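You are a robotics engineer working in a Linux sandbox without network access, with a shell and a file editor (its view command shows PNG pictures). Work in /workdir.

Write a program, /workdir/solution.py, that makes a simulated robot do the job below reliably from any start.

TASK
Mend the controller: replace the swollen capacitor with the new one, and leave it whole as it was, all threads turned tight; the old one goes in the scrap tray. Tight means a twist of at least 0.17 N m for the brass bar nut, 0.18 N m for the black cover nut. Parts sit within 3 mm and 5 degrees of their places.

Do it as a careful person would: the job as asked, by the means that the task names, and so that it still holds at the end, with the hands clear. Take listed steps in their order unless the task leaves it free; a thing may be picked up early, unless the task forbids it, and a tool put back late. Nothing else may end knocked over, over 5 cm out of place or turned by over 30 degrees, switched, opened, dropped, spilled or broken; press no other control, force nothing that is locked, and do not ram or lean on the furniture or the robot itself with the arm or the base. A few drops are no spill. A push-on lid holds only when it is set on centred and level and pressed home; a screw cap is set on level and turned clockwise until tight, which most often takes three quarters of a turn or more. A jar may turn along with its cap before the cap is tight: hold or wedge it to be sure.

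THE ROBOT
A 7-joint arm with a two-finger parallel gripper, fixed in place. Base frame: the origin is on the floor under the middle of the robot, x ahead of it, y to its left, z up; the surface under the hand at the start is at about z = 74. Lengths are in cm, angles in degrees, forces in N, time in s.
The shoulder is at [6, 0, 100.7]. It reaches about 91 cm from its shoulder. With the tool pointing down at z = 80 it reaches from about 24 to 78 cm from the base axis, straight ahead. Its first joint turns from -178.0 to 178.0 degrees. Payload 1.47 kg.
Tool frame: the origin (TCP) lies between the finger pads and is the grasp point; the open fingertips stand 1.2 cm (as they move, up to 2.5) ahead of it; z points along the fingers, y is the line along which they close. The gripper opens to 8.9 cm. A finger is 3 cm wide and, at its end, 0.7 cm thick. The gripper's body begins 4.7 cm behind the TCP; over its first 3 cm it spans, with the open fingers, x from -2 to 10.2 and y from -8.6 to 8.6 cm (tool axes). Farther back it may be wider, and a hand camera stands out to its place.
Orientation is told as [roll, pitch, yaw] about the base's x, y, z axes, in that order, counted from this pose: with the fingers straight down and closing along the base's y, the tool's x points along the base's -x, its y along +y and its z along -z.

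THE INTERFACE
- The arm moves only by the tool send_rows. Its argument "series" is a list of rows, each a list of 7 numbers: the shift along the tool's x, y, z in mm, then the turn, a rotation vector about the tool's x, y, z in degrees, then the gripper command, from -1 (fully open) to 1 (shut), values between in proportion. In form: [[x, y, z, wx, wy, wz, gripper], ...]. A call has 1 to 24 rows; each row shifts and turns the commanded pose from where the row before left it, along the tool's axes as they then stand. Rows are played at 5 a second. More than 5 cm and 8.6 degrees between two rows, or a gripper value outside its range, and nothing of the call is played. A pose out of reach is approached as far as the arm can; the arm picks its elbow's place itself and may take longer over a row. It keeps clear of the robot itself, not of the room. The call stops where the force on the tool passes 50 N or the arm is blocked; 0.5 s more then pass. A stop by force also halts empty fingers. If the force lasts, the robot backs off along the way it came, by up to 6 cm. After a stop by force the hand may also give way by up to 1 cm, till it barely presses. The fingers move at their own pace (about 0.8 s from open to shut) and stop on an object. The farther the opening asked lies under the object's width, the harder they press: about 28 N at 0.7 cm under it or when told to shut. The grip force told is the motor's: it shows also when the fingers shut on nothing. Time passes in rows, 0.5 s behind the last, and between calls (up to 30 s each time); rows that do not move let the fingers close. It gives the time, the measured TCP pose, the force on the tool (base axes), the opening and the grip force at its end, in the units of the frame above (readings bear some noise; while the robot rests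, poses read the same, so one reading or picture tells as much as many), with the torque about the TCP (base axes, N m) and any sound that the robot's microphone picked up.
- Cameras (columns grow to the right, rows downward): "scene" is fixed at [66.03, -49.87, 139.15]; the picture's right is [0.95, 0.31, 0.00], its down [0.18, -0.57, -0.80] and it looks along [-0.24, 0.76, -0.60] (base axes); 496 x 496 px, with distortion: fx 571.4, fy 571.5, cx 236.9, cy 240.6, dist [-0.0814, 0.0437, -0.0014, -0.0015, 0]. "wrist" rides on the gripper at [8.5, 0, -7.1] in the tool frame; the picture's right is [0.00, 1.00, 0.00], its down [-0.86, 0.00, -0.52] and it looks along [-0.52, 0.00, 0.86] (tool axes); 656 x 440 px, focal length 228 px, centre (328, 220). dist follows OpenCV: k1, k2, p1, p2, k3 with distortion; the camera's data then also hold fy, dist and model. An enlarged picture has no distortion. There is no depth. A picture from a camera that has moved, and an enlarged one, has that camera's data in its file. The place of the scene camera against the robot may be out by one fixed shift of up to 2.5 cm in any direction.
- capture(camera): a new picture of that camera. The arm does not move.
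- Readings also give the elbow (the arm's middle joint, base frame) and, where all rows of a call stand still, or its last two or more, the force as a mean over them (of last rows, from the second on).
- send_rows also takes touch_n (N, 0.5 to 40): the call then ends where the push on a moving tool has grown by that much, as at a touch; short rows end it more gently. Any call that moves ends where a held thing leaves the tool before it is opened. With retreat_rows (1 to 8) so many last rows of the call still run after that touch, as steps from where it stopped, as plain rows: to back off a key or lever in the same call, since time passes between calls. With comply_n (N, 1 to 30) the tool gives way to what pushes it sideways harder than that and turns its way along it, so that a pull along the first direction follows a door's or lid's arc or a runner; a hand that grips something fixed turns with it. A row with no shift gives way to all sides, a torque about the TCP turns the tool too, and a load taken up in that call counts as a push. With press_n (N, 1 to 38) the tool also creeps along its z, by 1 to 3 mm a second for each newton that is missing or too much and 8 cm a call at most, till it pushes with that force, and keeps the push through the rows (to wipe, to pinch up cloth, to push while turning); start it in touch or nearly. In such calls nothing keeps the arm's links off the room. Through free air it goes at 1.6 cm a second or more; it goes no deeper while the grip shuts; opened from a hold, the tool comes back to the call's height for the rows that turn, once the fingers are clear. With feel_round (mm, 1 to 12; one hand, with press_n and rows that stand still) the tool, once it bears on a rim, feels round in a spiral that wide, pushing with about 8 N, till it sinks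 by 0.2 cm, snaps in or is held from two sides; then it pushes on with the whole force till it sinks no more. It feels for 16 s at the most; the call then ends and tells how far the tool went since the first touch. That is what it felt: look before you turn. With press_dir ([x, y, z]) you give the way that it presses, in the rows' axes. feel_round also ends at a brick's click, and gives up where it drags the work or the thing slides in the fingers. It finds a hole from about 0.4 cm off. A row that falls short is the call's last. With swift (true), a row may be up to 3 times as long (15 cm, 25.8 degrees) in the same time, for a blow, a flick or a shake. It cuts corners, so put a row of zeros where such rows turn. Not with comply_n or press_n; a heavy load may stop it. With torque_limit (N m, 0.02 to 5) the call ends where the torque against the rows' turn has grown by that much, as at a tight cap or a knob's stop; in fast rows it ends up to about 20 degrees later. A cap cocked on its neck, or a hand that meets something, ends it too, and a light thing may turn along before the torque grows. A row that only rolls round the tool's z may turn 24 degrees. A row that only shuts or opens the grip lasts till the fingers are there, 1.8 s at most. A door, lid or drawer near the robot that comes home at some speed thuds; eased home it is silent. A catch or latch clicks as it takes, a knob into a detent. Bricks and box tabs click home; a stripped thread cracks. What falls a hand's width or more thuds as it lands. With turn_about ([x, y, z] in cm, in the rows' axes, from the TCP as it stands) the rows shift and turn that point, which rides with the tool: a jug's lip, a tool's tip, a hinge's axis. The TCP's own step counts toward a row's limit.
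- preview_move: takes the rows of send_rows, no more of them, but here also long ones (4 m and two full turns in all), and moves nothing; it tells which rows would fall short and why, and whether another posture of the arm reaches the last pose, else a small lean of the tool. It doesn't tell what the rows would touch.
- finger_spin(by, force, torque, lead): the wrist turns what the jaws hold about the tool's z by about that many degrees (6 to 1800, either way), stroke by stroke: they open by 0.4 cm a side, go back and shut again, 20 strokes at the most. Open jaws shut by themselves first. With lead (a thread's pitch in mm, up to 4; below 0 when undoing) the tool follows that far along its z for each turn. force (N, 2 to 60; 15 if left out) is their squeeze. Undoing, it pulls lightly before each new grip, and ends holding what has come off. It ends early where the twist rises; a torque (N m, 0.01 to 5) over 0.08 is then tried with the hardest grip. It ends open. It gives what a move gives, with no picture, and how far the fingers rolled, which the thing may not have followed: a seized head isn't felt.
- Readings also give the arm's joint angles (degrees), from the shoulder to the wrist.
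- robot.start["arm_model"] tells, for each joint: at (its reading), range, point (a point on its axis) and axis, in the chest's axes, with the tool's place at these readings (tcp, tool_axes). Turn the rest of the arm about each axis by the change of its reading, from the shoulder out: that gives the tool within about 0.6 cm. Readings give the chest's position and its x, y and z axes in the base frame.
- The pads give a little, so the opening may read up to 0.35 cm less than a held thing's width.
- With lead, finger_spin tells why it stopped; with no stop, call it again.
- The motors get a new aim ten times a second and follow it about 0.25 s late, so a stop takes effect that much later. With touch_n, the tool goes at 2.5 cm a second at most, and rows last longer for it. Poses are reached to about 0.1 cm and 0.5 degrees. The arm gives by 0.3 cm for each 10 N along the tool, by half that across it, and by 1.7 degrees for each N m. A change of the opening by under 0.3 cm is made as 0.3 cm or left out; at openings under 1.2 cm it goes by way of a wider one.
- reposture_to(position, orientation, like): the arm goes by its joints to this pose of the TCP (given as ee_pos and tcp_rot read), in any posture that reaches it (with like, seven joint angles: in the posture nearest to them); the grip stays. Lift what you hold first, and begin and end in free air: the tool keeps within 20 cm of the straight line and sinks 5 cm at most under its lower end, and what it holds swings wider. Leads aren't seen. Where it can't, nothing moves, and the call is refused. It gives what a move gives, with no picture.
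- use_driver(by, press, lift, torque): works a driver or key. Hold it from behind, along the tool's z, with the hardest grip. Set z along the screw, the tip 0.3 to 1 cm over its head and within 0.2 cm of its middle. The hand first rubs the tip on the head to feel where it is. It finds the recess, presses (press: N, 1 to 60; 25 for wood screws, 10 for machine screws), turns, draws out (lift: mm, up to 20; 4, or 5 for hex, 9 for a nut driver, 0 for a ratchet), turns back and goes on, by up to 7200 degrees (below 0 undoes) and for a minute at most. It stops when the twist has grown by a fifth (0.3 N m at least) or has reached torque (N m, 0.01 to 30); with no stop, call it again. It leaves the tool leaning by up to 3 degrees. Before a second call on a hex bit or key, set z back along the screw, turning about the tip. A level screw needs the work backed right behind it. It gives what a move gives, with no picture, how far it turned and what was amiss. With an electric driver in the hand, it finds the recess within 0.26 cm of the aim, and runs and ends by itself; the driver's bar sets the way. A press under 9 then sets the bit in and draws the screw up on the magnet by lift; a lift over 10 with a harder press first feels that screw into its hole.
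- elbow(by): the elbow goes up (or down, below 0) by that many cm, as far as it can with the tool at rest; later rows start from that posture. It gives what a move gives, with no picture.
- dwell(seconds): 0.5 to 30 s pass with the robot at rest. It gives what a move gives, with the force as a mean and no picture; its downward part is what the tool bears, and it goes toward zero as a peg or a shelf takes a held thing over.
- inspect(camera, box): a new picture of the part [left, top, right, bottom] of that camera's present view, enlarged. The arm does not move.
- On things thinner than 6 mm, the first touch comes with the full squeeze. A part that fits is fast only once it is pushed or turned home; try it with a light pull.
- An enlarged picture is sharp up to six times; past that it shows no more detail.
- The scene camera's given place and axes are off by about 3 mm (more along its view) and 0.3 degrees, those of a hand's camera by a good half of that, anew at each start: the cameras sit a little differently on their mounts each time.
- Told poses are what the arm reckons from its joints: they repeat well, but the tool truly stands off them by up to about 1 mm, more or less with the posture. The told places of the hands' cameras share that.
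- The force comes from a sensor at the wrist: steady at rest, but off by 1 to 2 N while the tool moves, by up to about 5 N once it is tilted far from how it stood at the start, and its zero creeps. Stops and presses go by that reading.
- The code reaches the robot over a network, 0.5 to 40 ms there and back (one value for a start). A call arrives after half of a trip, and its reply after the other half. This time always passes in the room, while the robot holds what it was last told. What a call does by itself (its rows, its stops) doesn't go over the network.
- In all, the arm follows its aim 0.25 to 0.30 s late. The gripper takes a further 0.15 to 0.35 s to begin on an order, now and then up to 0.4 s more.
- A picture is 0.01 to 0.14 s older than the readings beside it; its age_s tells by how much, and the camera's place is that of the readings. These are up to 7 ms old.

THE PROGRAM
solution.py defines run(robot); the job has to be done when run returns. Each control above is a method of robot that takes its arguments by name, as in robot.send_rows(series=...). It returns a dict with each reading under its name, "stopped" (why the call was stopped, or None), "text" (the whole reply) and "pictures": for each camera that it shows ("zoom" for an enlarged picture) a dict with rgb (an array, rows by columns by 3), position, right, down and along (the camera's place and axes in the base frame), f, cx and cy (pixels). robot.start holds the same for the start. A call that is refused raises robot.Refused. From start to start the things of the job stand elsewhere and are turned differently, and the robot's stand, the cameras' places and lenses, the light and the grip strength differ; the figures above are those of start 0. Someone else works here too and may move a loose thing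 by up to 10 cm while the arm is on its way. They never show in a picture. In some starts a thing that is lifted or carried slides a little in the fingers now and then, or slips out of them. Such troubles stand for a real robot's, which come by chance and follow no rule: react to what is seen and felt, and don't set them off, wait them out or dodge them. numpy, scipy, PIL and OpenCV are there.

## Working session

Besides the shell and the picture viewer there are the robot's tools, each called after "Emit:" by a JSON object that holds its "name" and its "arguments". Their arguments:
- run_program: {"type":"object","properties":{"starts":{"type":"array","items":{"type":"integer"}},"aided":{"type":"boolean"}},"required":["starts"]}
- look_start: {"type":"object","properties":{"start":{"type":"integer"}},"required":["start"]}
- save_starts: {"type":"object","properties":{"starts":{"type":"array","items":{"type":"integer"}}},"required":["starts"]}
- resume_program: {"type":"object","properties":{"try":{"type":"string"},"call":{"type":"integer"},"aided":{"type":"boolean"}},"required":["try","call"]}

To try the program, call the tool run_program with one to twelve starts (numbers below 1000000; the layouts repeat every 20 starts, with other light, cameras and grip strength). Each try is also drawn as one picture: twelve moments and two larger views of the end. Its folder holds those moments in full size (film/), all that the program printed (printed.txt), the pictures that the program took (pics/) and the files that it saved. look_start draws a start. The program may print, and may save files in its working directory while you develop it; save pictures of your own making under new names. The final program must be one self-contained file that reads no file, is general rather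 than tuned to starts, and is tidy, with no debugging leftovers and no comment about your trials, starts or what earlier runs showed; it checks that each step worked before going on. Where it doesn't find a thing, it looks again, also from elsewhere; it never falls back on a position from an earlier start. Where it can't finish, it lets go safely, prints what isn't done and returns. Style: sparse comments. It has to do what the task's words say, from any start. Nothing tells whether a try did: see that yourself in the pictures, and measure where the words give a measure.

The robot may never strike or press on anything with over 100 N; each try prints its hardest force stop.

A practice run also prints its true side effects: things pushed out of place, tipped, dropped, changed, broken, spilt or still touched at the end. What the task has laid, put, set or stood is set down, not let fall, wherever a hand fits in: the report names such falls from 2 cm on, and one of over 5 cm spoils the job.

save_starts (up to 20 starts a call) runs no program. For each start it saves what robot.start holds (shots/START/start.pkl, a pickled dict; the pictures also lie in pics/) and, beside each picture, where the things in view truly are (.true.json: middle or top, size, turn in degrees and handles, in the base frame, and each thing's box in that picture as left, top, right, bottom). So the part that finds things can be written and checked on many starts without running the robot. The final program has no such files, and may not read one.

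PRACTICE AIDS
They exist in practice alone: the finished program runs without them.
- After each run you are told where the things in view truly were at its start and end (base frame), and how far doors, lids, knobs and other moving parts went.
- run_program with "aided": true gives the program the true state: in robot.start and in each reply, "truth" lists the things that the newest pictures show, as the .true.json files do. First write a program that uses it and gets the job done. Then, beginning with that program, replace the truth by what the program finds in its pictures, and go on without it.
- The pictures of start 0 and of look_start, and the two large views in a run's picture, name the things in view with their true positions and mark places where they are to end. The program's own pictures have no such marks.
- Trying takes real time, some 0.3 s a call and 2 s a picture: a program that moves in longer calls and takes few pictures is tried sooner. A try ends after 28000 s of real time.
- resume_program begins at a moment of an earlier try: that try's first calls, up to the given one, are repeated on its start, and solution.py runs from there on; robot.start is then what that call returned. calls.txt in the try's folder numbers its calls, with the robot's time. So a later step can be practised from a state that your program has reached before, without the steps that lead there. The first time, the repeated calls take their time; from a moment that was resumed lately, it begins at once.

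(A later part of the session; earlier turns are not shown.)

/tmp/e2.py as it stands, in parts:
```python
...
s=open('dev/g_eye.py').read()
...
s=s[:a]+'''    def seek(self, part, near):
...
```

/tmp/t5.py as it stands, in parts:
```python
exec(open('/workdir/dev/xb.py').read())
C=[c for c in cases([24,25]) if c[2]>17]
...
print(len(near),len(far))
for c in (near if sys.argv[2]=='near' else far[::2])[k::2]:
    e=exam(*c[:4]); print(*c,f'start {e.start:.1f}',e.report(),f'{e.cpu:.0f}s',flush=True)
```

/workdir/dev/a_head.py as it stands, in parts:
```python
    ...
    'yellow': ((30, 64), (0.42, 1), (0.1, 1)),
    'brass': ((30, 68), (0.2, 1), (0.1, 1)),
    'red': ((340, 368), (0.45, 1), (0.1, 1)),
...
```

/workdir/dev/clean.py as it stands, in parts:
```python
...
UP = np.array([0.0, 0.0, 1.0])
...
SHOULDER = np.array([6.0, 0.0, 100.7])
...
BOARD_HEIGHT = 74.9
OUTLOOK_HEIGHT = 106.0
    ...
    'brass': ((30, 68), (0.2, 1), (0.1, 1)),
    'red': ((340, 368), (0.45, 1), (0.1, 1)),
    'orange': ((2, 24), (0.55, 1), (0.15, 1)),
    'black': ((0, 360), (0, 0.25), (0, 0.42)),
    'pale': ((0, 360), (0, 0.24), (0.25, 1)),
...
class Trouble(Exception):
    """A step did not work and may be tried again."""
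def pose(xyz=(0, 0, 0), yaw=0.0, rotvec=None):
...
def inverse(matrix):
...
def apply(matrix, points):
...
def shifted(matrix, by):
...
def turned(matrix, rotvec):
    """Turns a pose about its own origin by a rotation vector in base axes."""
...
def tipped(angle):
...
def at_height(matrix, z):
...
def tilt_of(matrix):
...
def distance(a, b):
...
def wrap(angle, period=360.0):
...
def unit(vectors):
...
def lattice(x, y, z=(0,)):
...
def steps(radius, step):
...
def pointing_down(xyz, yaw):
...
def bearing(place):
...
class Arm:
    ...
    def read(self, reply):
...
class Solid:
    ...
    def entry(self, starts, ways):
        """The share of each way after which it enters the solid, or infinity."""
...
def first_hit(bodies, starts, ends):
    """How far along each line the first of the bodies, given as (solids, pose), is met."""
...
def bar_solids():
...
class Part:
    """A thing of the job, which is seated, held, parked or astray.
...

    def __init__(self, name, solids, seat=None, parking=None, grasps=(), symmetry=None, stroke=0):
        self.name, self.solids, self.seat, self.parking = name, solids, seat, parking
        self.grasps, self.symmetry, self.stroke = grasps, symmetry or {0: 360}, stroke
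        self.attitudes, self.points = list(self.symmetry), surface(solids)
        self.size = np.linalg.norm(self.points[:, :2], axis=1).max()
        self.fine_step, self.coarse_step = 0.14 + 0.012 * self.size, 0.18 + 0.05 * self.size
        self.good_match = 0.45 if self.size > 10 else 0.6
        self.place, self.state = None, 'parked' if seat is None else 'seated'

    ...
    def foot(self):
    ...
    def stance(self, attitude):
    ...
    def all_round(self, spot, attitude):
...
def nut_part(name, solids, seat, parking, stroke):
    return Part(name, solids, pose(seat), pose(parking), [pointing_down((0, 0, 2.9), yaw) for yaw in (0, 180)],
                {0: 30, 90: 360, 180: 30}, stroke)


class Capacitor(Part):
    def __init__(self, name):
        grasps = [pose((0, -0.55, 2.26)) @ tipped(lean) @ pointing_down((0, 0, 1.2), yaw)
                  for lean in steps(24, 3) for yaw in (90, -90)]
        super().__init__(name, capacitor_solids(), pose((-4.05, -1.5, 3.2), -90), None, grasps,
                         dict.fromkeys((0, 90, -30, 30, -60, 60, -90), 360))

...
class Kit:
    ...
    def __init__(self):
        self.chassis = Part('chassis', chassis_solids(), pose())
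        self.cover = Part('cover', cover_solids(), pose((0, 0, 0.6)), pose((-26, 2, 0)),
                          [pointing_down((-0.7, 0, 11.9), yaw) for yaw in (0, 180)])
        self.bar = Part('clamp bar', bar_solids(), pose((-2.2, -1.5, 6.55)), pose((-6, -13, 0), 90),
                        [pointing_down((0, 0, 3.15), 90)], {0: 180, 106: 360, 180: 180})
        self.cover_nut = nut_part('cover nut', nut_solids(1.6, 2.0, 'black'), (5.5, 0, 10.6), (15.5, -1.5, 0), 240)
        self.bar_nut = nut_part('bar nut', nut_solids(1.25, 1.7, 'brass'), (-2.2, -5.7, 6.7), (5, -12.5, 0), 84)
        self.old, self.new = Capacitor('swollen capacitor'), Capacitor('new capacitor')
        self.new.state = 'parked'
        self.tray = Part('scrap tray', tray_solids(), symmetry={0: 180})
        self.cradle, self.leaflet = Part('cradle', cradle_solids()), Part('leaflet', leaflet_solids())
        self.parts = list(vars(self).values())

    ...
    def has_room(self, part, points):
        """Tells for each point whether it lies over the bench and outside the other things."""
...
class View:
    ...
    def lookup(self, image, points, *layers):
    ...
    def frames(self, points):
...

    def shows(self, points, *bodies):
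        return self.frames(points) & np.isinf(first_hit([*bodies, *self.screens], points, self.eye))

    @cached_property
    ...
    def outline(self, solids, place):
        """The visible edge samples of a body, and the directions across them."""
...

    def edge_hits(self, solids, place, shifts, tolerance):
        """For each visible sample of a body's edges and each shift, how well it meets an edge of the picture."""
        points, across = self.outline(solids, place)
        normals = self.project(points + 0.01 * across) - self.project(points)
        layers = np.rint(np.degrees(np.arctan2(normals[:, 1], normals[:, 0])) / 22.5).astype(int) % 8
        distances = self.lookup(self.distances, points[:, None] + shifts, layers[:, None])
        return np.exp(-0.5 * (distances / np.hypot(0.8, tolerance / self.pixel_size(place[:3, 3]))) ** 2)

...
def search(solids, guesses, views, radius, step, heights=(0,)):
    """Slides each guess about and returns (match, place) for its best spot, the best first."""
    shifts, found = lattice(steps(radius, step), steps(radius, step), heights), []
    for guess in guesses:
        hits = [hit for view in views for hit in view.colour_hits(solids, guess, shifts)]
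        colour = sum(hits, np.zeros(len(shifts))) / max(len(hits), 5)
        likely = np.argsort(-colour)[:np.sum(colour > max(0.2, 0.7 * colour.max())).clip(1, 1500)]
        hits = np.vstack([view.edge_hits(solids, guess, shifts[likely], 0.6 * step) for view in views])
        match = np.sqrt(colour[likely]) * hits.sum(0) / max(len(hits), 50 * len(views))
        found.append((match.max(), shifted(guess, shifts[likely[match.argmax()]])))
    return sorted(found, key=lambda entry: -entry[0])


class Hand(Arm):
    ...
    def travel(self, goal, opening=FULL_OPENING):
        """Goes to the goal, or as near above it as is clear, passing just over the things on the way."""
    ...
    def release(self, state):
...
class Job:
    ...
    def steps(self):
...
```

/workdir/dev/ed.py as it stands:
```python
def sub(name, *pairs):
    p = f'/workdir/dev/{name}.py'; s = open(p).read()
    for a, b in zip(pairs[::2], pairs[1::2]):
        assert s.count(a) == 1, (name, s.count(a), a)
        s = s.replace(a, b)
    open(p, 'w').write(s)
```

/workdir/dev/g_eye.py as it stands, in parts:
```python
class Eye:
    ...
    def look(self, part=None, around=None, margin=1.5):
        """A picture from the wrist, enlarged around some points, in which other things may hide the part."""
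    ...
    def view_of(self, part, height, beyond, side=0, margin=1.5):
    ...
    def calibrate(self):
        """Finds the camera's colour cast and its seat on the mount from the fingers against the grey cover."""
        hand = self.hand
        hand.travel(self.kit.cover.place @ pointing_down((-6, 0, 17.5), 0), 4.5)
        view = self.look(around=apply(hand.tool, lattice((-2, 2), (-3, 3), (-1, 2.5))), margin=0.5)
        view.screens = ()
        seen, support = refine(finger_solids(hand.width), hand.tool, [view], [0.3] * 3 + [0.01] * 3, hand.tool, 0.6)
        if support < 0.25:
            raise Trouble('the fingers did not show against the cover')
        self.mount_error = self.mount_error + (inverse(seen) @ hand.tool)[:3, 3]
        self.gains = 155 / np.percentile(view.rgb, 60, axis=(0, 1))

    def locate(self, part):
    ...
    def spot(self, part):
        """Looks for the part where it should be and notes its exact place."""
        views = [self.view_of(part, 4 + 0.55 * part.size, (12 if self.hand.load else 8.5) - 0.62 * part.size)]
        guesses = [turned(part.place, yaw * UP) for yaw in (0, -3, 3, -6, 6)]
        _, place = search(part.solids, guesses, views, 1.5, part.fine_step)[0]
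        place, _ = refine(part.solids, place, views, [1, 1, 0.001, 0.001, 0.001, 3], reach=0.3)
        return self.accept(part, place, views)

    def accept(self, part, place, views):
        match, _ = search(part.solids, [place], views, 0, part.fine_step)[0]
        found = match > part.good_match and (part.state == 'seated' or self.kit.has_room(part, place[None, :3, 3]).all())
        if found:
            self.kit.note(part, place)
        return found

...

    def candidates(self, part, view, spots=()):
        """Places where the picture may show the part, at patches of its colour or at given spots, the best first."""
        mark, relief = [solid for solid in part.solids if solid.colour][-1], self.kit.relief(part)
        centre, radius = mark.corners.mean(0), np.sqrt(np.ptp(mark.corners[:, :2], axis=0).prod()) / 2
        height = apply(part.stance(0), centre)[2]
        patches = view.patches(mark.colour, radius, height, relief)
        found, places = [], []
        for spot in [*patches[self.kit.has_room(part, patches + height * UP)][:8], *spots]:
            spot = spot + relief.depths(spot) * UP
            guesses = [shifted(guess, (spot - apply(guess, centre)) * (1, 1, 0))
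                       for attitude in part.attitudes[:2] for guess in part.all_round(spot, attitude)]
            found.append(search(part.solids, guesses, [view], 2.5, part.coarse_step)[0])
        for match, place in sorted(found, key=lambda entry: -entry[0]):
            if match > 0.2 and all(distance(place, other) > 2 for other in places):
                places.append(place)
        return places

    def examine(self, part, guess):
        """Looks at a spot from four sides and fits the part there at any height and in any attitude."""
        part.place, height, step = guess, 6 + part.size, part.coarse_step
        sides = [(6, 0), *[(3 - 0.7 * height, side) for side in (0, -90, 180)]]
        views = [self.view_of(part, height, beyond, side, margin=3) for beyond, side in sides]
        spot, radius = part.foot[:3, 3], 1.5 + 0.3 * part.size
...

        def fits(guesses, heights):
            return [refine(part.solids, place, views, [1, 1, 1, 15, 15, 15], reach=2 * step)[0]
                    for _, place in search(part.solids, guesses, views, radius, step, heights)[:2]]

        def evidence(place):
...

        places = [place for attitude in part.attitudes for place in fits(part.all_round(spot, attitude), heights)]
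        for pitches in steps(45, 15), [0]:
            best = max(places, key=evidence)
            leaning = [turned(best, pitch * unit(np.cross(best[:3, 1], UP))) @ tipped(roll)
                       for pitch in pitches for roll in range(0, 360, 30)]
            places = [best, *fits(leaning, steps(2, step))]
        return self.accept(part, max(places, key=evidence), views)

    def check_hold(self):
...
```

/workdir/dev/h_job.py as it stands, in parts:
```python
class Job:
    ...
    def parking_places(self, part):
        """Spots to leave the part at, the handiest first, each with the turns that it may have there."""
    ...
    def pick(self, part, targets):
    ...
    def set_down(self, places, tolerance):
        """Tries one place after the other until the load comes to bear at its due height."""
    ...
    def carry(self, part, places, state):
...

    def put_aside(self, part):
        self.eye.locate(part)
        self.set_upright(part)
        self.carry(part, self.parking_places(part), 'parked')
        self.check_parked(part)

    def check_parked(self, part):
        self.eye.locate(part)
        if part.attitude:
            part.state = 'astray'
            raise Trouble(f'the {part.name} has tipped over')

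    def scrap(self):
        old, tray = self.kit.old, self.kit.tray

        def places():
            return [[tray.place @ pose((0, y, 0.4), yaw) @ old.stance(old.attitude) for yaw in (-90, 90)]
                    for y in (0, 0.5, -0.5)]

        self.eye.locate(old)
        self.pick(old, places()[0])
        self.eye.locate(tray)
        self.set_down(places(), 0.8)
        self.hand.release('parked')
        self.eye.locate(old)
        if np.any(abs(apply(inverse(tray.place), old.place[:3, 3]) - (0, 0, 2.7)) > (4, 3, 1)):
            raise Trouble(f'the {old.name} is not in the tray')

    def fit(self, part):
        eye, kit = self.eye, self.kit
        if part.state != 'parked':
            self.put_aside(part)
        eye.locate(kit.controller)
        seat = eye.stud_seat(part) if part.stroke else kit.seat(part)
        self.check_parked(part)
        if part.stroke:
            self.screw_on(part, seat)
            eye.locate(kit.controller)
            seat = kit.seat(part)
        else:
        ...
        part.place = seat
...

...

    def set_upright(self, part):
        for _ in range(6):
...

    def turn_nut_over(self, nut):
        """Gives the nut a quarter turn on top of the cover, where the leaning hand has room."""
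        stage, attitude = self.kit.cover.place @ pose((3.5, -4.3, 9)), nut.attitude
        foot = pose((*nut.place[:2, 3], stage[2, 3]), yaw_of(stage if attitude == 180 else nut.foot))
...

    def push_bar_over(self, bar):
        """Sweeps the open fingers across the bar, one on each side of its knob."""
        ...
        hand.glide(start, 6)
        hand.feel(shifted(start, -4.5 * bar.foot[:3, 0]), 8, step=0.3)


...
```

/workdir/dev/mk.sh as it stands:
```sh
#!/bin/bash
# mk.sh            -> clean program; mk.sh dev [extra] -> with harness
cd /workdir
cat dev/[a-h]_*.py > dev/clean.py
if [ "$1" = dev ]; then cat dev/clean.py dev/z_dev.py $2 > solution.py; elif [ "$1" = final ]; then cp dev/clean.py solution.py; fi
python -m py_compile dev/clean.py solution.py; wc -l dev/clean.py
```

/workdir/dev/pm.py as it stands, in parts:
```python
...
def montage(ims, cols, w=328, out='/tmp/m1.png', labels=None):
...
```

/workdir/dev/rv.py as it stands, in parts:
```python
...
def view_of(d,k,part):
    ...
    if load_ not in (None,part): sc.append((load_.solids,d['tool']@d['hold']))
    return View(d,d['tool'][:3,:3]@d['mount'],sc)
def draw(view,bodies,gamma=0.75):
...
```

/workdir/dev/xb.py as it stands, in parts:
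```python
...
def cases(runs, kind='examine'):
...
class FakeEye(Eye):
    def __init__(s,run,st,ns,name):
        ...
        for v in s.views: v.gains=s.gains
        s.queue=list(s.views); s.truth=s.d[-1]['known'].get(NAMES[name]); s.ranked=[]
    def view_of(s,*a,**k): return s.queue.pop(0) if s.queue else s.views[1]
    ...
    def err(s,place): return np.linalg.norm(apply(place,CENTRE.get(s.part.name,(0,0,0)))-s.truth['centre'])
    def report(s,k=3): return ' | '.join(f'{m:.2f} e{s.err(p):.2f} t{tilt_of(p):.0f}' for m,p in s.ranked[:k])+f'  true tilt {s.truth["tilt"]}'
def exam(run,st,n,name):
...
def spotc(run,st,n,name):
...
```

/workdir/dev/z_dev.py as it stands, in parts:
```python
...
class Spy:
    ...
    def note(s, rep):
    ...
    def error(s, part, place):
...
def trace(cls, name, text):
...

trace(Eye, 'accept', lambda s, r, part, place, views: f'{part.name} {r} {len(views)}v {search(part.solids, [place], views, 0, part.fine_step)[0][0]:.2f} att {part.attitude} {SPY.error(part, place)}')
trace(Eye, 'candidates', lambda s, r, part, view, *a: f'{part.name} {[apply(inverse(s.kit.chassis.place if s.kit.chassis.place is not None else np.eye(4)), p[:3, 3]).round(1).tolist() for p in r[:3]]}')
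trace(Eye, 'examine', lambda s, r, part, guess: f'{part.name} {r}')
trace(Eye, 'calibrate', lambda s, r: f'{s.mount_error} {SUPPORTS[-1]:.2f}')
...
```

View /tmp/m1.png

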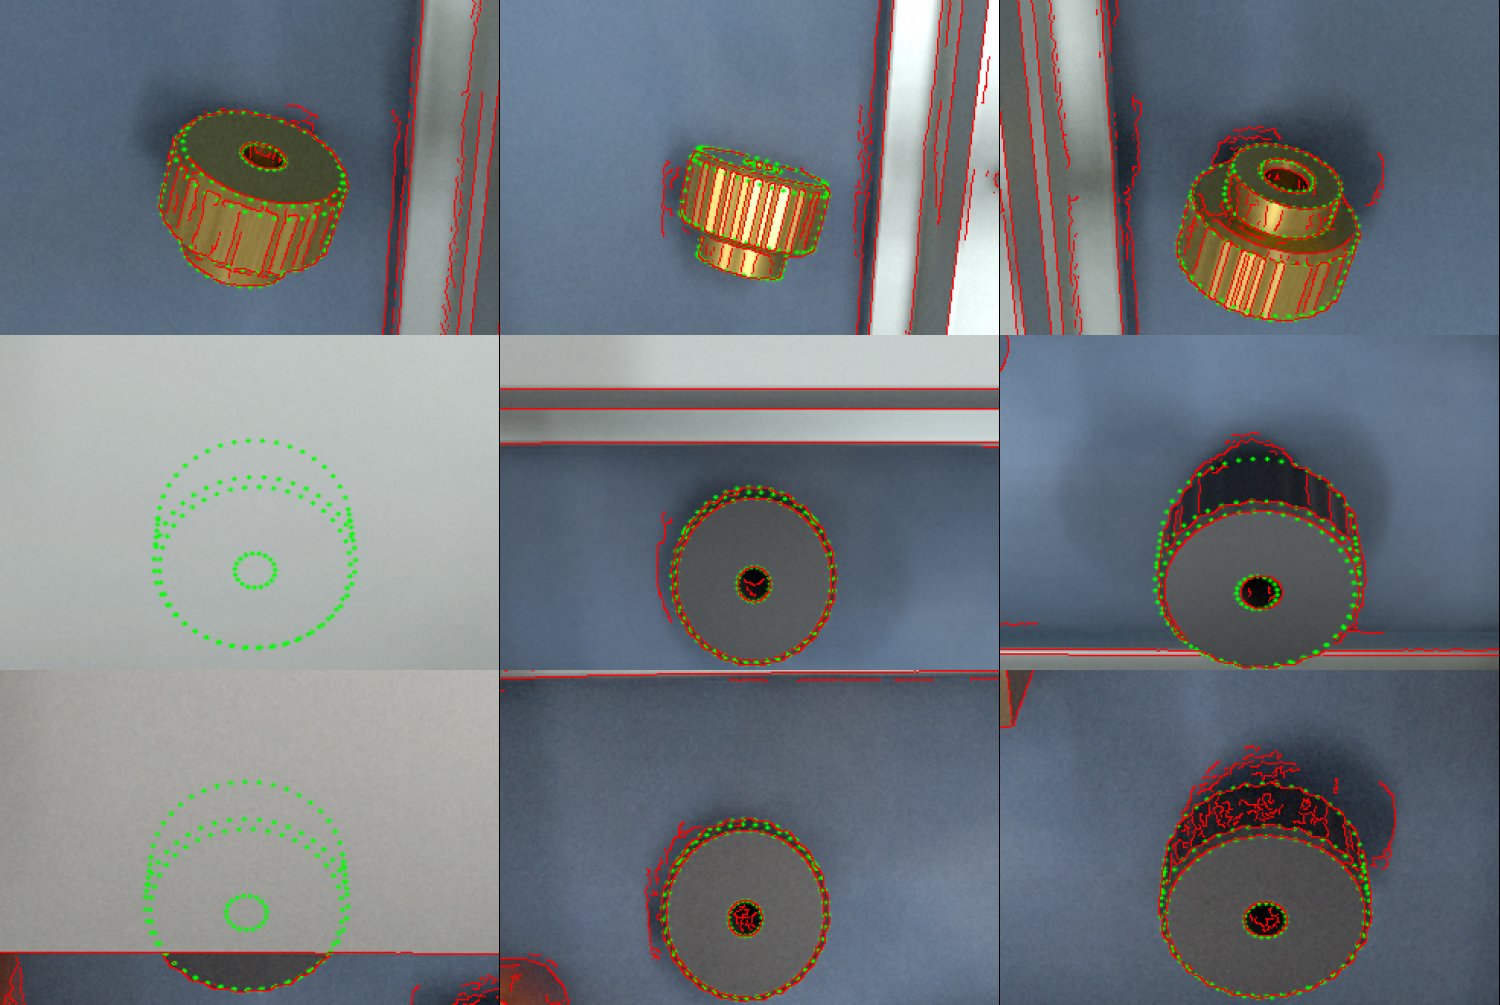

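```bash
cd /workdir && sed -i "s/d\['mount'\],sc)/d['mount'],1.0,sc)/" dev/rv.py && sed -i "s/'brass': ((30, 68), (0.2, 1), (0.1, 1))/'brass': ((30, 90), (0.2, 1), (0.05, 1))/" dev/a_head.py && dev/mk.sh
export OMP_NUM_THREADS=1; (python /tmp/t5.py 0 near > /tmp/o0.txt 2>&1 &  python /tmp/t5.py 1 near > /tmp/o1.txt 2>&1; wait); sort -k4,5 /tmp/o0.txt /tmp/o1.txt | cut -d' ' -f1-5,9-
```

```text
1117 dev/clean.py
41 217
41 217
25 102 109 bar nut 0.90 e0.21 t90  true tilt 90 13s
25 102 122 bar nut 0.54 e3.53 t89  true tilt 0 15s
25 102 131 bar nut 0.83 e0.16 t90  true tilt 90 11s
25 102 37 bar nut 0.86 e0.18 t0  true tilt 0 11s
25 102 79 bar nut 0.83 e0.13 t180  true tilt 180 11s
25 102 92 bar nut 0.90 e0.14 t180  true tilt 180 13s
25 103 120 bar nut 0.88 e0.10 t90  true tilt 90 12s
25 103 37 bar nut 0.84 e0.07 t179  true tilt 180 10s
25 103 98 bar nut 0.90 e0.09 t180  true tilt 180 13s
25 108 115 bar nut 0.82 e0.08 t180  true tilt 180 10s
25 108 130 bar nut 0.88 e0.10 t179  true tilt 180 13s
25 108 137 bar nut 0.89 e0.18 t89  true tilt 90 13s
25 108 184 bar nut 0.92 e0.04 t0  true tilt 0 14s
25 109 97 bar nut 0.72 e0.06 t90  true tilt 90 11s
25 101 47 clamp bar 0.51 e1.77 t91  true tilt 49 15s
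25 101 53 clamp bar 0.54 e3.30 t93  true tilt 49 14s
25 106 42 clamp bar 0.82 e1.26 t148  true tilt 147 13s
25 108 94 clamp bar 0.83 e0.09 t107  true tilt 107 12s
25 108 99 clamp bar 0.92 e0.07 t10  true tilt 9 13s
25 109 78 clamp bar 0.93 e0.21 t8  true tilt 8 14s
24 101 26 cover nut 0.82 e0.15 t0  true tilt 0 11s
24 102 108 cover nut 0.89 e0.20 t0  true tilt 0 15s
24 102 116 cover nut 0.80 e0.12 t2  true tilt 0 11s
24 102 36 cover nut 0.93 e0.16 t0  true tilt 0 16s
24 102 87 cover nut 0.94 e0.15 t1  true tilt 0 16s
24 103 26 cover nut 0.83 e0.08 t1  true tilt 0 11s
24 104 23 cover nut 0.76 e0.18 t1  true tilt 0 12s
24 107 23 cover nut 0.82 e0.18 t180  true tilt 180 12s
24 109 23 cover nut 0.94 e0.11 t0  true tilt 0 15s
24 112 26 cover nut 0.81 e0.15 t1  true tilt 0 11s
24 114 23 cover nut 0.77 e0.18 t1  true tilt 0 12s
24 117 26 cover nut 0.81 e0.18 t3  true tilt 0 11s
25 102 23 cover nut 0.95 e0.13 t0  true tilt 0 15s
25 109 23 cover nut 0.95 e0.09 t0  true tilt 0 15s
25 108 58 new capacitor 0.83 e0.09 t9  true tilt 95 63s
25 108 65 new capacitor 0.87 e0.04 t126  true tilt 90 44s
25 108 72 new capacitor 0.86 e0.04 t30  true tilt 90 39s
25 109 56 new capacitor 0.87 e0.08 t20  true tilt 107 59s
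25 109 63 new capacitor 0.83 e0.14 t2  true tilt 90 40s
24 108 109 swollen capacitor 0.66 e0.15 t93  true tilt 90 39s
25 108 42 swollen capacitor 0.68 e0.17 t61  true tilt 90 40s
```

```bash
cd /workdir && cat > /tmp/e6.py <<'EOF'
exec(open('dev/ed.py').read())
sub('e_view', '''    def shows(self, points, *bodies):
        return self.frames(points) & np.isinf(first_hit([*bodies, *self.screens], points, self.eye))
''', '''    def shows(self, points, body):
        in_front = (points - self.eye) @ self.axes[2] < 1.02 * self.lookup(self.screen_depths, points)
        return self.frames(points) & in_front & np.isinf(first_hit([body], points, self.eye))

    @cached_property
    def screen_depths(self):
        columns, rows = (np.arange(2, length, 4) for length in self.size)
        ends = self.eye + 200 * lattice(columns, rows, [1]) @ inverse(self.lens @ self.axes).T
        return np.kron(200 * first_hit(self.screens, self.eye, ends).reshape(len(columns), -1).T, np.ones((4, 4)))
''',
'''        points, across = self.outline(solids, place)
        normals''', '''        points, across = (samples[::1 if len(shifts) == 1 else 3] for samples in self.outline(solids, place))
        normals''',
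".clip(1, 1500)]", ".clip(1, 800)]",
"hits.sum(0) / max(len(hits), 50 * len(views))", "hits.sum(0) / max(len(hits), 20 * len(views))")
sub('g_eye', '''        places = [place for attitude in part.attitudes for place in fits(part.all_round(spot, attitude), heights)]
        for pitches in steps(45, 15), [0]:
            best = max(places, key=evidence)
            leaning = [turned(best, pitch * unit(np.cross(best[:3, 1], UP))) @ tipped(roll)
                       for pitch in pitches for roll in range(0, 360, 30)]
            places = [best, *fits(leaning, steps(2, step))]
        return self.accept(part, max(places, key=evidence), views)
''', '''        places = [fits(part.all_round(spot, attitude), heights)[0] for attitude in part.attitudes[:2]]
        for pitches in steps(45, 15), [0]:
            leaning = [turned(place, pitch * unit(np.cross(place[:3, 1], UP))) @ tipped(roll)
                       for place in places for pitch in pitches for roll in range(0, 360, 30)]
            places = [max(*places, *fits(leaning, steps(3, step)), key=evidence)]
        return self.accept(part, *places, views)
''', "step, heights)[:2]]", "step, heights)[:3]]")
EOF
python /tmp/e6.py; dev/mk.sh
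export OMP_NUM_THREADS=1; (python /tmp/t5.py 0 near > /tmp/o0.txt 2>&1 &  python /tmp/t5.py 1 near > /tmp/o1.txt 2>&1; wait); sort -k4,5 /tmp/o0.txt /tmp/o1.txt | cut -d' ' -f1-5,9- | awk '/nut/ && $6>0.78 {next} {print}'
```

```text
1123 dev/clean.py
41 217
41 217
25 102 122 bar nut 0.63 e3.88 t92  true tilt 0 8s
25 102 79 bar nut 0.78 e0.13 t180  true tilt 180 9s
25 109 97 bar nut 0.72 e0.06 t90  true tilt 90 9s
25 101 47 clamp bar 0.91 e0.17 t49  true tilt 49 10s
25 101 53 clamp bar 0.52 e3.08 t94  true tilt 49 10s
25 106 42 clamp bar 0.92 e0.33 t148  true tilt 147 10s
25 108 94 clamp bar 0.83 e0.12 t107  true tilt 107 10s
25 108 99 clamp bar 0.92 e0.07 t10  true tilt 9 9s
25 109 78 clamp bar 0.93 e0.21 t8  true tilt 8 11s
24 104 23 cover nut 0.77 e0.20 t2  true tilt 0 10s
24 112 26 cover nut 0.78 e0.15 t1  true tilt 0 9s
24 114 23 cover nut 0.78 e0.18 t1  true tilt 0 11s
25 108 58 new capacitor 0.83 e0.09 t9  true tilt 95 18s
25 108 65 new capacitor 0.87 e0.04 t126  true tilt 90 15s
25 108 72 new capacitor 0.86 e0.04 t30  true tilt 90 13s
25 109 56 new capacitor 0.67 e1.29 t77  true tilt 107 20s
25 109 63 new capacitor 0.83 e0.14 t2  true tilt 90 15s
24 108 109 swollen capacitor 0.67 e0.15 t93  true tilt 90 14s
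25 108 42 swollen capacitor 0.70 e0.17 t175  true tilt 90 14s
```

```bash
cd /workdir && sed -i "s/for pitches in steps(45, 15), \[0\]:/for pitches in steps(45, 15), (0, 180):/" dev/g_eye.py && dev/mk.sh && sed -i "s/far\[::2\]/far[::3]/" /tmp/t5.py; cat > /tmp/t6.py <<'EOF'
exec(open('/workdir/dev/xb.py').read())
print(exam(25,109,56,'new capacitor').report())
R={}
for c in cases([23,25],'spot'):
    e=spotc(*c[:4]); m,p=e.ranked[0]; good=e.err(p)<0.4
    R.setdefault((c[3],good),[]).append((round(m,2),c[1],c[2]))
for k in sorted(R): v=sorted(R[k]); print(k,len(v),v[:4] if k[1] else v[-4:])
EOF
export OMP_NUM_THREADS=1; (python /tmp/t5.py 0 far > /tmp/o0.txt 2>&1 &  python /tmp/t5.py 1 far > /tmp/o1.txt 2>&1; wait); cat /tmp/o0.txt /tmp/o1.txt | cut -d' ' -f1-5,9- | sort -k6,6nr | head -24; python /tmp/t6.py | sed 's/np.float64//g'
```

```text
1123 dev/clean.py
25 106 45 clamp bar 0.92 e0.33 t148  true tilt 147 10s
24 110 82 cover nut 0.84 e0.15 t2  true tilt 0 10s
25 101 57 clamp bar 0.79 e27.70 t90  true tilt 49 8s
25 102 40 bar nut 0.72 e12.22 t90  true tilt 0 5s
24 102 72 cover nut 0.67 e37.66 t119  true tilt 0 8s
25 103 127 bar nut 0.67 e6.52 t96  true tilt 0 7s
25 102 119 bar nut 0.66 e3.93 t92  true tilt 0 9s
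25 102 57 bar nut 0.66 e27.31 t92  true tilt 0 9s
25 102 86 bar nut 0.65 e5.44 t97  true tilt 180 11s
24 109 36 cover nut 0.62 e15.06 t88  true tilt 0 6s
24 114 28 cover nut 0.62 e11.53 t13  true tilt 0 5s
25 102 171 bar nut 0.60 e19.31 t97  true tilt 0 5s
25 103 143 bar nut 0.59 e6.22 t92  true tilt 0 7s
25 103 52 bar nut 0.59 e4.30 t92  true tilt 180 7s
25 102 151 bar nut 0.56 e3.62 t94  true tilt 0 8s
24 107 64 cover nut 0.52 e12.58 t84  true tilt 180 10s
24 108 114 swollen capacitor 0.52 e18.44 t23  true tilt 90 17s
24 106 33 new capacitor 0.47 e44.41 t125  true tilt 90 15s
24 102 62 cover nut 0.46 e64.90 t109  true tilt 0 13s
25 109 53 new capacitor 0.46 e9.40 t91  true tilt 107 18s
24 106 59 cover nut 0.44 e19.18 t102  true tilt 0 10s
24 108 56 cover nut 0.44 e36.53 t75  true tilt 0 8s
24 110 72 cover nut 0.43 e41.74 t87  true tilt 0 10s
24 106 43 new capacitor 0.41 e46.87 t134  true tilt 90 17s
0.86 e0.08 t131  true tilt 107Traceback (most recent call last):
  File "/tmp/t6.py", line 5, in <module>
    e=spotc(*c[:4]); m,p=e.ranked[0]; good=e.err(p)<0.4
  File "<string>", line 28, in spotc
  File "<string>", line 791, in spot
AttributeError: 'FakeEye' object has no attribute 'hand'
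```

```bash
cd /workdir && sed -i "s/s.queue=list(s.views);/s.hand=type('H',(),{'load':s.d[0]['load']}); s.queue=list(s.views);/" dev/xb.py && cat > /tmp/t7.py <<'EOF'
exec(open('/workdir/dev/xb.py').read())
H={}
for c in cases([23,24,25],'spot'):
    if c[4]!='True' or c[3] not in('clamp bar','scrap tray','cover nut','bar nut'): continue
    e=FakeEye(c[0],c[1],[c[2]],c[3]); 
    if e.err(e.part.place)>.4: continue
    v=e.views[0]; s=[s for s in e.part.solids if s.colour]
    P=apply(e.part.place,np.vstack([x.skin for x in s])); P=P[v.shows(P,(e.part.solids,e.part.place))]
    hsv=cv2.cvtColor(cv2.blur(np.float32(v.rgb*v.gains/255).clip(0,1),(3,3)),cv2.COLOR_RGB2HSV)
    H.setdefault(c[3],[]).append(v.lookup(hsv,P))
for c in cases([24,25]):
    if c[4]!='True' or c[3]!='scrap tray': continue
    e=FakeEye(c[0],c[1],[c[2]-2,c[2]-1,c[2]],c[3])
    for v in e.views:
        P=apply(e.part.place,np.vstack([x.skin for x in e.part.solids[1:]])*(.95,.9,.9)); P=P[v.frames(P)]
        hsv=cv2.cvtColor(cv2.blur(np.float32(v.rgb*v.gains/255).clip(0,1),(3,3)),cv2.COLOR_RGB2HSV)
        H.setdefault('tray2',[]).append(v.lookup(hsv,P))
for k,v in H.items():
    v=np.vstack(v); v[:,0]=wrap(v[:,0]); print(k,len(v)); print(np.percentile(v,[3,10,25,50,75,90,97],axis=0).T)
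ims=[]
for c in [(25,101,57,'clamp bar'),(25,102,40,'bar nut'),(24,102,72,'cover nut'),(24,109,36,'cover nut')]:
    e=exam(*c); P=e.ranked[0][1]; print([len(v.outline(e.part.solids,P)[0]) for v in e.views])
    ims+=[draw(v,[(e.part.solids,P)]) for v in e.views]
montage(ims,6,280)
EOF
export OMP_NUM_THREADS=1; python /tmp/t7.py > /tmp/o0.txt & python /tmp/t6.py | sed 's/np.float64//g'; wait; cat /tmp/o0.txt
```

```text
0.86 e0.08 t131  true tilt 107
('bar nut', np.False_) 14 [((0.63), 108, 126), ((0.66), 109, 198), ((0.68), 108, 158), ((0.68), 108, 169)]
('bar nut', np.True_) 35 [((0.69), 102, 33), ((0.74), 102, 75), ((0.74), 102, 123), ((0.76), 102, 93)]
('chassis', np.True_) 45 [((0.71), 106, 37), ((0.72), 0, 27), ((0.72), 0, 37), ((0.72), 0, 53)]
('clamp bar', np.False_) 3 [((0.69), 106, 51), ((0.7), 106, 64), ((0.72), 106, 46)]
('clamp bar', np.True_) 26 [((0.87), 108, 95), ((0.93), 0, 52), ((0.93), 108, 103), ((0.93), 109, 79)]
('cover', np.True_) 43 [((0.75), 106, 28), ((0.76), 106, 31), ((0.77), 108, 26), ((0.78), 108, 196)]
('cover nut', np.True_) 24 [((0.76), 106, 22), ((0.81), 101, 22), ((0.82), 102, 24), ((0.82), 108, 218)]
('new capacitor', np.False_) 1 [((0.73), 109, 57)]
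('new capacitor', np.True_) 17 [((0.8), 109, 64), ((0.85), 0, 44), ((0.85), 108, 59), ((0.86), 5, 52)]
('scrap tray', np.False_) 1 [((0.95), 108, 49)]
('scrap tray', np.True_) 3 [((0.94), 109, 44), ((0.95), 0, 39), ((0.96), 5, 47)]
('swollen capacitor', np.True_) 10 [((0.62), 108, 52), ((0.63), 108, 43), ((0.71), 5, 50), ((0.71), 108, 38)]
cover nut 1431
[[-158.74 -150.47 -141.27 -134.75 -126.01 -114.27  -49.88]
 [   0.03    0.05    0.07    0.1     0.12    0.13    0.32]
 [   0.12    0.14    0.16    0.2     0.33    0.38    0.44]]
bar nut 789
[[-142.41   39.38   40.92   42.47   51.18   60.     71.25]
 [   0.09    0.24    0.45    0.6     0.64    0.73    0.74]
 [   0.22    0.33    0.42    0.59    0.96    1.      1.  ]]
clamp bar 1821
[[-4.74 -3.07 -1.88 -0.89 -0.14  0.44  0.94]
 [ 0.47  0.52  0.57  0.61  0.65  0.68  0.71]
 [ 0.36  0.42  0.53  0.64  0.73  0.83  0.89]]
scrap tray 245
[[-10.55   7.98   8.9    9.53  10.37  10.97  11.49]
 [  0.08   0.57   0.61   0.64   0.66   0.7    0.73]
 [  0.39   0.53   0.68   0.78   0.82   0.86   0.91]]
tray2 43611
[[ 6.83  8.43  9.86 11.58 12.98 13.81 14.33]
 [ 0.55  0.61  0.67  0.74  0.86  0.89  0.92]
 [ 0.31  0.38  0.46  0.56  0.67  0.76  0.83]]
[15, 94, 33]
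[45, 39, 41]
[57, 58, 58]
[72, 27, 34]
```

View /tmp/m1.png

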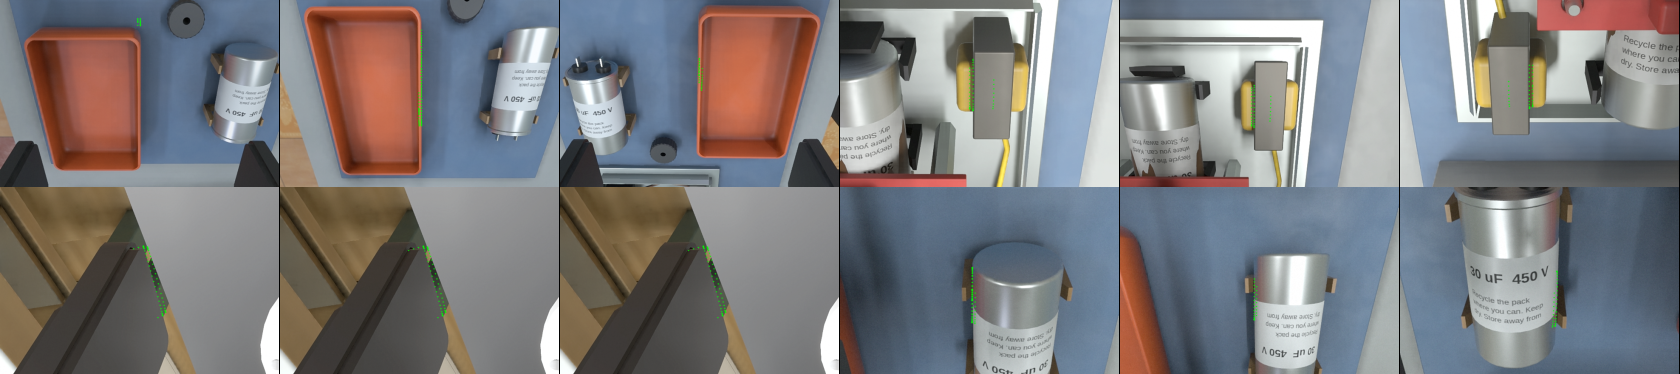

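```bash
cd /workdir && cat > /tmp/e7.py <<'EOF'
exec(open('dev/ed.py').read())
sub('a_head', "'red': ((340, 368),", "'red': ((345, 365),", "'orange': ((2, 24),", "'orange': ((4, 24),", "(0, 0.25), (0, 0.42))", "(0, 0.23), (0, 0.46))")
sub('e_view', '''    def edge_hits(self, solids, place, shifts, tolerance):''', '''    def edge_hits(self, solids, place, shifts, tolerance, stride):''',
"samples[::1 if len(shifts) == 1 else 3]", "samples[::stride]",
'''heights), []
''', '''heights), []
    stride = 3 if radius else 1
''',
"0.6 * step) for view", "0.6 * step, stride) for view", "20 * len(views))", "80 * len(views) / stride)")
sub('d_parts', "def __init__(self, name, solids, seat=None, parking=None, grasps=(), symmetry=None, stroke=0):\n        self.name, self.solids, self.seat, self.parking = name, solids, seat, parking",
 "def __init__(self, name, solids, seat=None, parking=None, grasps=(), symmetry=None, good_match=0.42, stroke=0):\n        self.name, self.solids, self.seat, self.parking, self.good_match = name, solids, seat, parking, good_match",
 "        self.good_match = 0.45 if self.size > 10 else 0.6\n", "",
 "{0: 30, 90: 360, 180: 30}, stroke)", "{0: 30, 90: 360, 180: 30}, good_match=0.6, stroke=stroke)",
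 "60, -90), 360))", "60, -90), 360), good_match=0.5)",
 '''        self.bar = Part('clamp bar', bar_solids(), pose((-2.2, -1.5, 6.55)), pose((-6, -13, 0), 90),
                        [pointing_down((0, 0, 3.15), 90)], {0: 180, 106: 360, 180: 180})
''', '''        by_the_knob = [pointing_down((0, 0, 0.65 + abs(lean) / 42), 90) @ tipped(lean) @ pose((0, 0, -2.5))
                       for lean in steps(24, 8)]
        self.bar = Part('clamp bar', bar_solids(), pose((-2.2, -1.5, 6.55)), pose((-6, -13, 0), 90), by_the_knob,
                        {0: 180, 106: 360, -106: 360, 180: 180}, good_match=0.65)
''')
s=open('dev/g_eye.py').read()
a=s.index("        return self.accept(part, place, views)"); b=s.index("    def candidates(self")
s=s[:a]+'''        return self.accept(part, self.match(part, place, views), place)

    def match(self, part, place, views):
        possible = part.state == 'seated' or self.kit.has_room(part, place[None, :3, 3]).all()
        return possible * search(part.solids, [place], views, 0, part.fine_step)[0][0]

    def accept(self, part, match, place):
        if match > part.good_match:
            self.kit.note(part, place)
        return match > part.good_match

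    def seek(self, part, near):
        """Examines one candidate after the other until there is no doubt, or else takes the best of them."""
        last, best = part.place, (0, None)
        for guess in self.scan(part, near):
            best = max(best, self.examine(part, guess), key=lambda entry: entry[0])
            part.place = last
            if best[0] > part.good_match + 0.15:
                break
        if not self.accept(part, *best):
            raise Trouble(f'the {part.name} was not found')

    def scan(self, part, near):
        """Yields candidates seen from high up, first around a likely place and then farther to both sides."""
        if self.kit.leaflet.place is None:
            others = [pose(SHOULDER, swing) @ shifted(near, -SHOULDER) for swing in (25, -25, 50, -50)]
        else:
            others = sorted((self.kit.leaflet.place @ pose((x, -4, 0)) for x in (-26, 0, 24)), key=partial(distance, near))
        for station in near, *others:
            station = at_height(station, BOARD_HEIGHT)
            self.hand.travel(pointing_down((*station[:2, 3], OUTLOOK_HEIGHT), bearing(station) - 90))
            view = self.look(part, station[None, :3, 3], 14 + part.size)
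            yield from self.candidates(part, view, station[:3, 3] + lattice(steps(5, 5), steps(5, 5)))[:4]

'''+s[b:]
open('dev/g_eye.py','w').write(s)
sub('g_eye', '''            match, _ = search(part.solids, [place], views, 0, part.fine_step)[0]
            return match ** 3 * sum(''', '''            return self.match(part, place, views) ** 3 * sum(''',
"        return self.accept(part, *places, views)\n", "        return self.match(part, *places, views), *places\n",
"views = [self.view_of(part, 4 + 0.55 * part.size, (12 if self.hand.load else 8.5) - 0.62 * part.size)]",
"views = [self.view_of(part, 0 if self.hand.load else 4 + 0.55 * part.size, 8.5 - 0.62 * part.size)]",
'''            found.append(search(part.solids, guesses, [view], 2.5, part.coarse_step)[0])
''', '''            _, place = search(part.solids, guesses, [view], 2.5, part.coarse_step)[0]
            found += search(part.solids, [place], [view], 0, part.coarse_step)
''')
s=open('dev/h_job.py').read()
a=s.index("    def put_aside(self"); b=s.index("    def fit(self")
s=s[:a]+'''    def put_aside(self, part):
        """Gets the part to lie upright and out of the way, wherever and however it lies now."""
        for _ in range(8):
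            self.eye.locate(part)
            places = self.parking_places(part)
            in_the_clear = distance(part.place, places[0][0]) < 3
            if tilt_of(part.place) < 1 and (in_the_clear or part.state == 'parked'):
                part.state = 'parked'
                return
            if part.attitude and part.stroke:
                self.turn_nut_over(part)
            elif part.attitude and part is self.kit.bar and in_the_clear:
                self.push_bar_over(part)
            else:
                self.carry(part, places, 'parked' if part.state == 'seated' else 'astray')
        raise Trouble(f'the {part.name} does not come to lie upright')

    def scrap(self):
        old, tray = self.kit.old, self.kit.tray

        def places():
            return [[tray.place @ pose((0, y, 0.4), yaw) @ old.stance(old.attitude) for yaw in (-90, 90)]
                    for y in (0, 0.5, -0.5)]

        def scrapped():
            self.eye.locate(old)
            return np.all(abs(apply(inverse(tray.place), old.place[:3, 3]) - (0, 0, 2.6)) < (4, 3, 0.5))

        if not scrapped():
            self.pick(old, places()[0])
            self.eye.locate(tray)
            self.set_down(places(), 0.8)
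            self.hand.release('parked')
            if not scrapped():
                raise Trouble(f'the {old.name} is not in the tray')

'''+s[b:]
a=s.index("    def set_upright(self"); b=s.index("    def turn_nut_over(self")
s=s[:a]+s[b:]
open('dev/h_job.py','w').write(s)
sub('h_job', "        self.check_parked(part)\n", "        self.put_aside(part)\n", "pose((3.5, -4.3, 9))", "pose((6, -3.8, 9))",
'''        hand = self.hand
        starts = [bar.foot @ pointing_down((3.2, 0, 3.7), yaw) for yaw in (0, 180)]
''', '''        hand, side, bar.state = self.hand, np.sign(bar.attitude), 'astray'
        starts = [bar.foot @ pointing_down((3.2 * side, 0, 3.7), yaw) for yaw in (0, 180)]
''', "-4.5 * bar.foot[:3, 0]", "-4.5 * side * bar.foot[:3, 0]")
s=open('dev/z_dev.py').read()
a=s.index("trace(Eye, 'accept'"); b=s.index("trace(Eye, 'candidates'")
s=s[:a]+"trace(Eye, 'accept', lambda s, r, part, m, place: f'{part.name} {r} {m:.2f} ' + (f'att {part.attitude} {SPY.error(part, place)}' if r else ''))\n"+s[b:]
s=s.replace("lambda s, r, part, guess: f'{part.name} {r}')", "lambda s, r, part, guess: f'{part.name} {r[0]:.2f} {SPY.error(part, r[1])}')")
open('dev/z_dev.py','w').write(s)
EOF
python /tmp/e7.py; dev/mk.sh dev dev/x_drop.py; python --version
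```

```text
1127 dev/clean.py
Python 3.13.15
```

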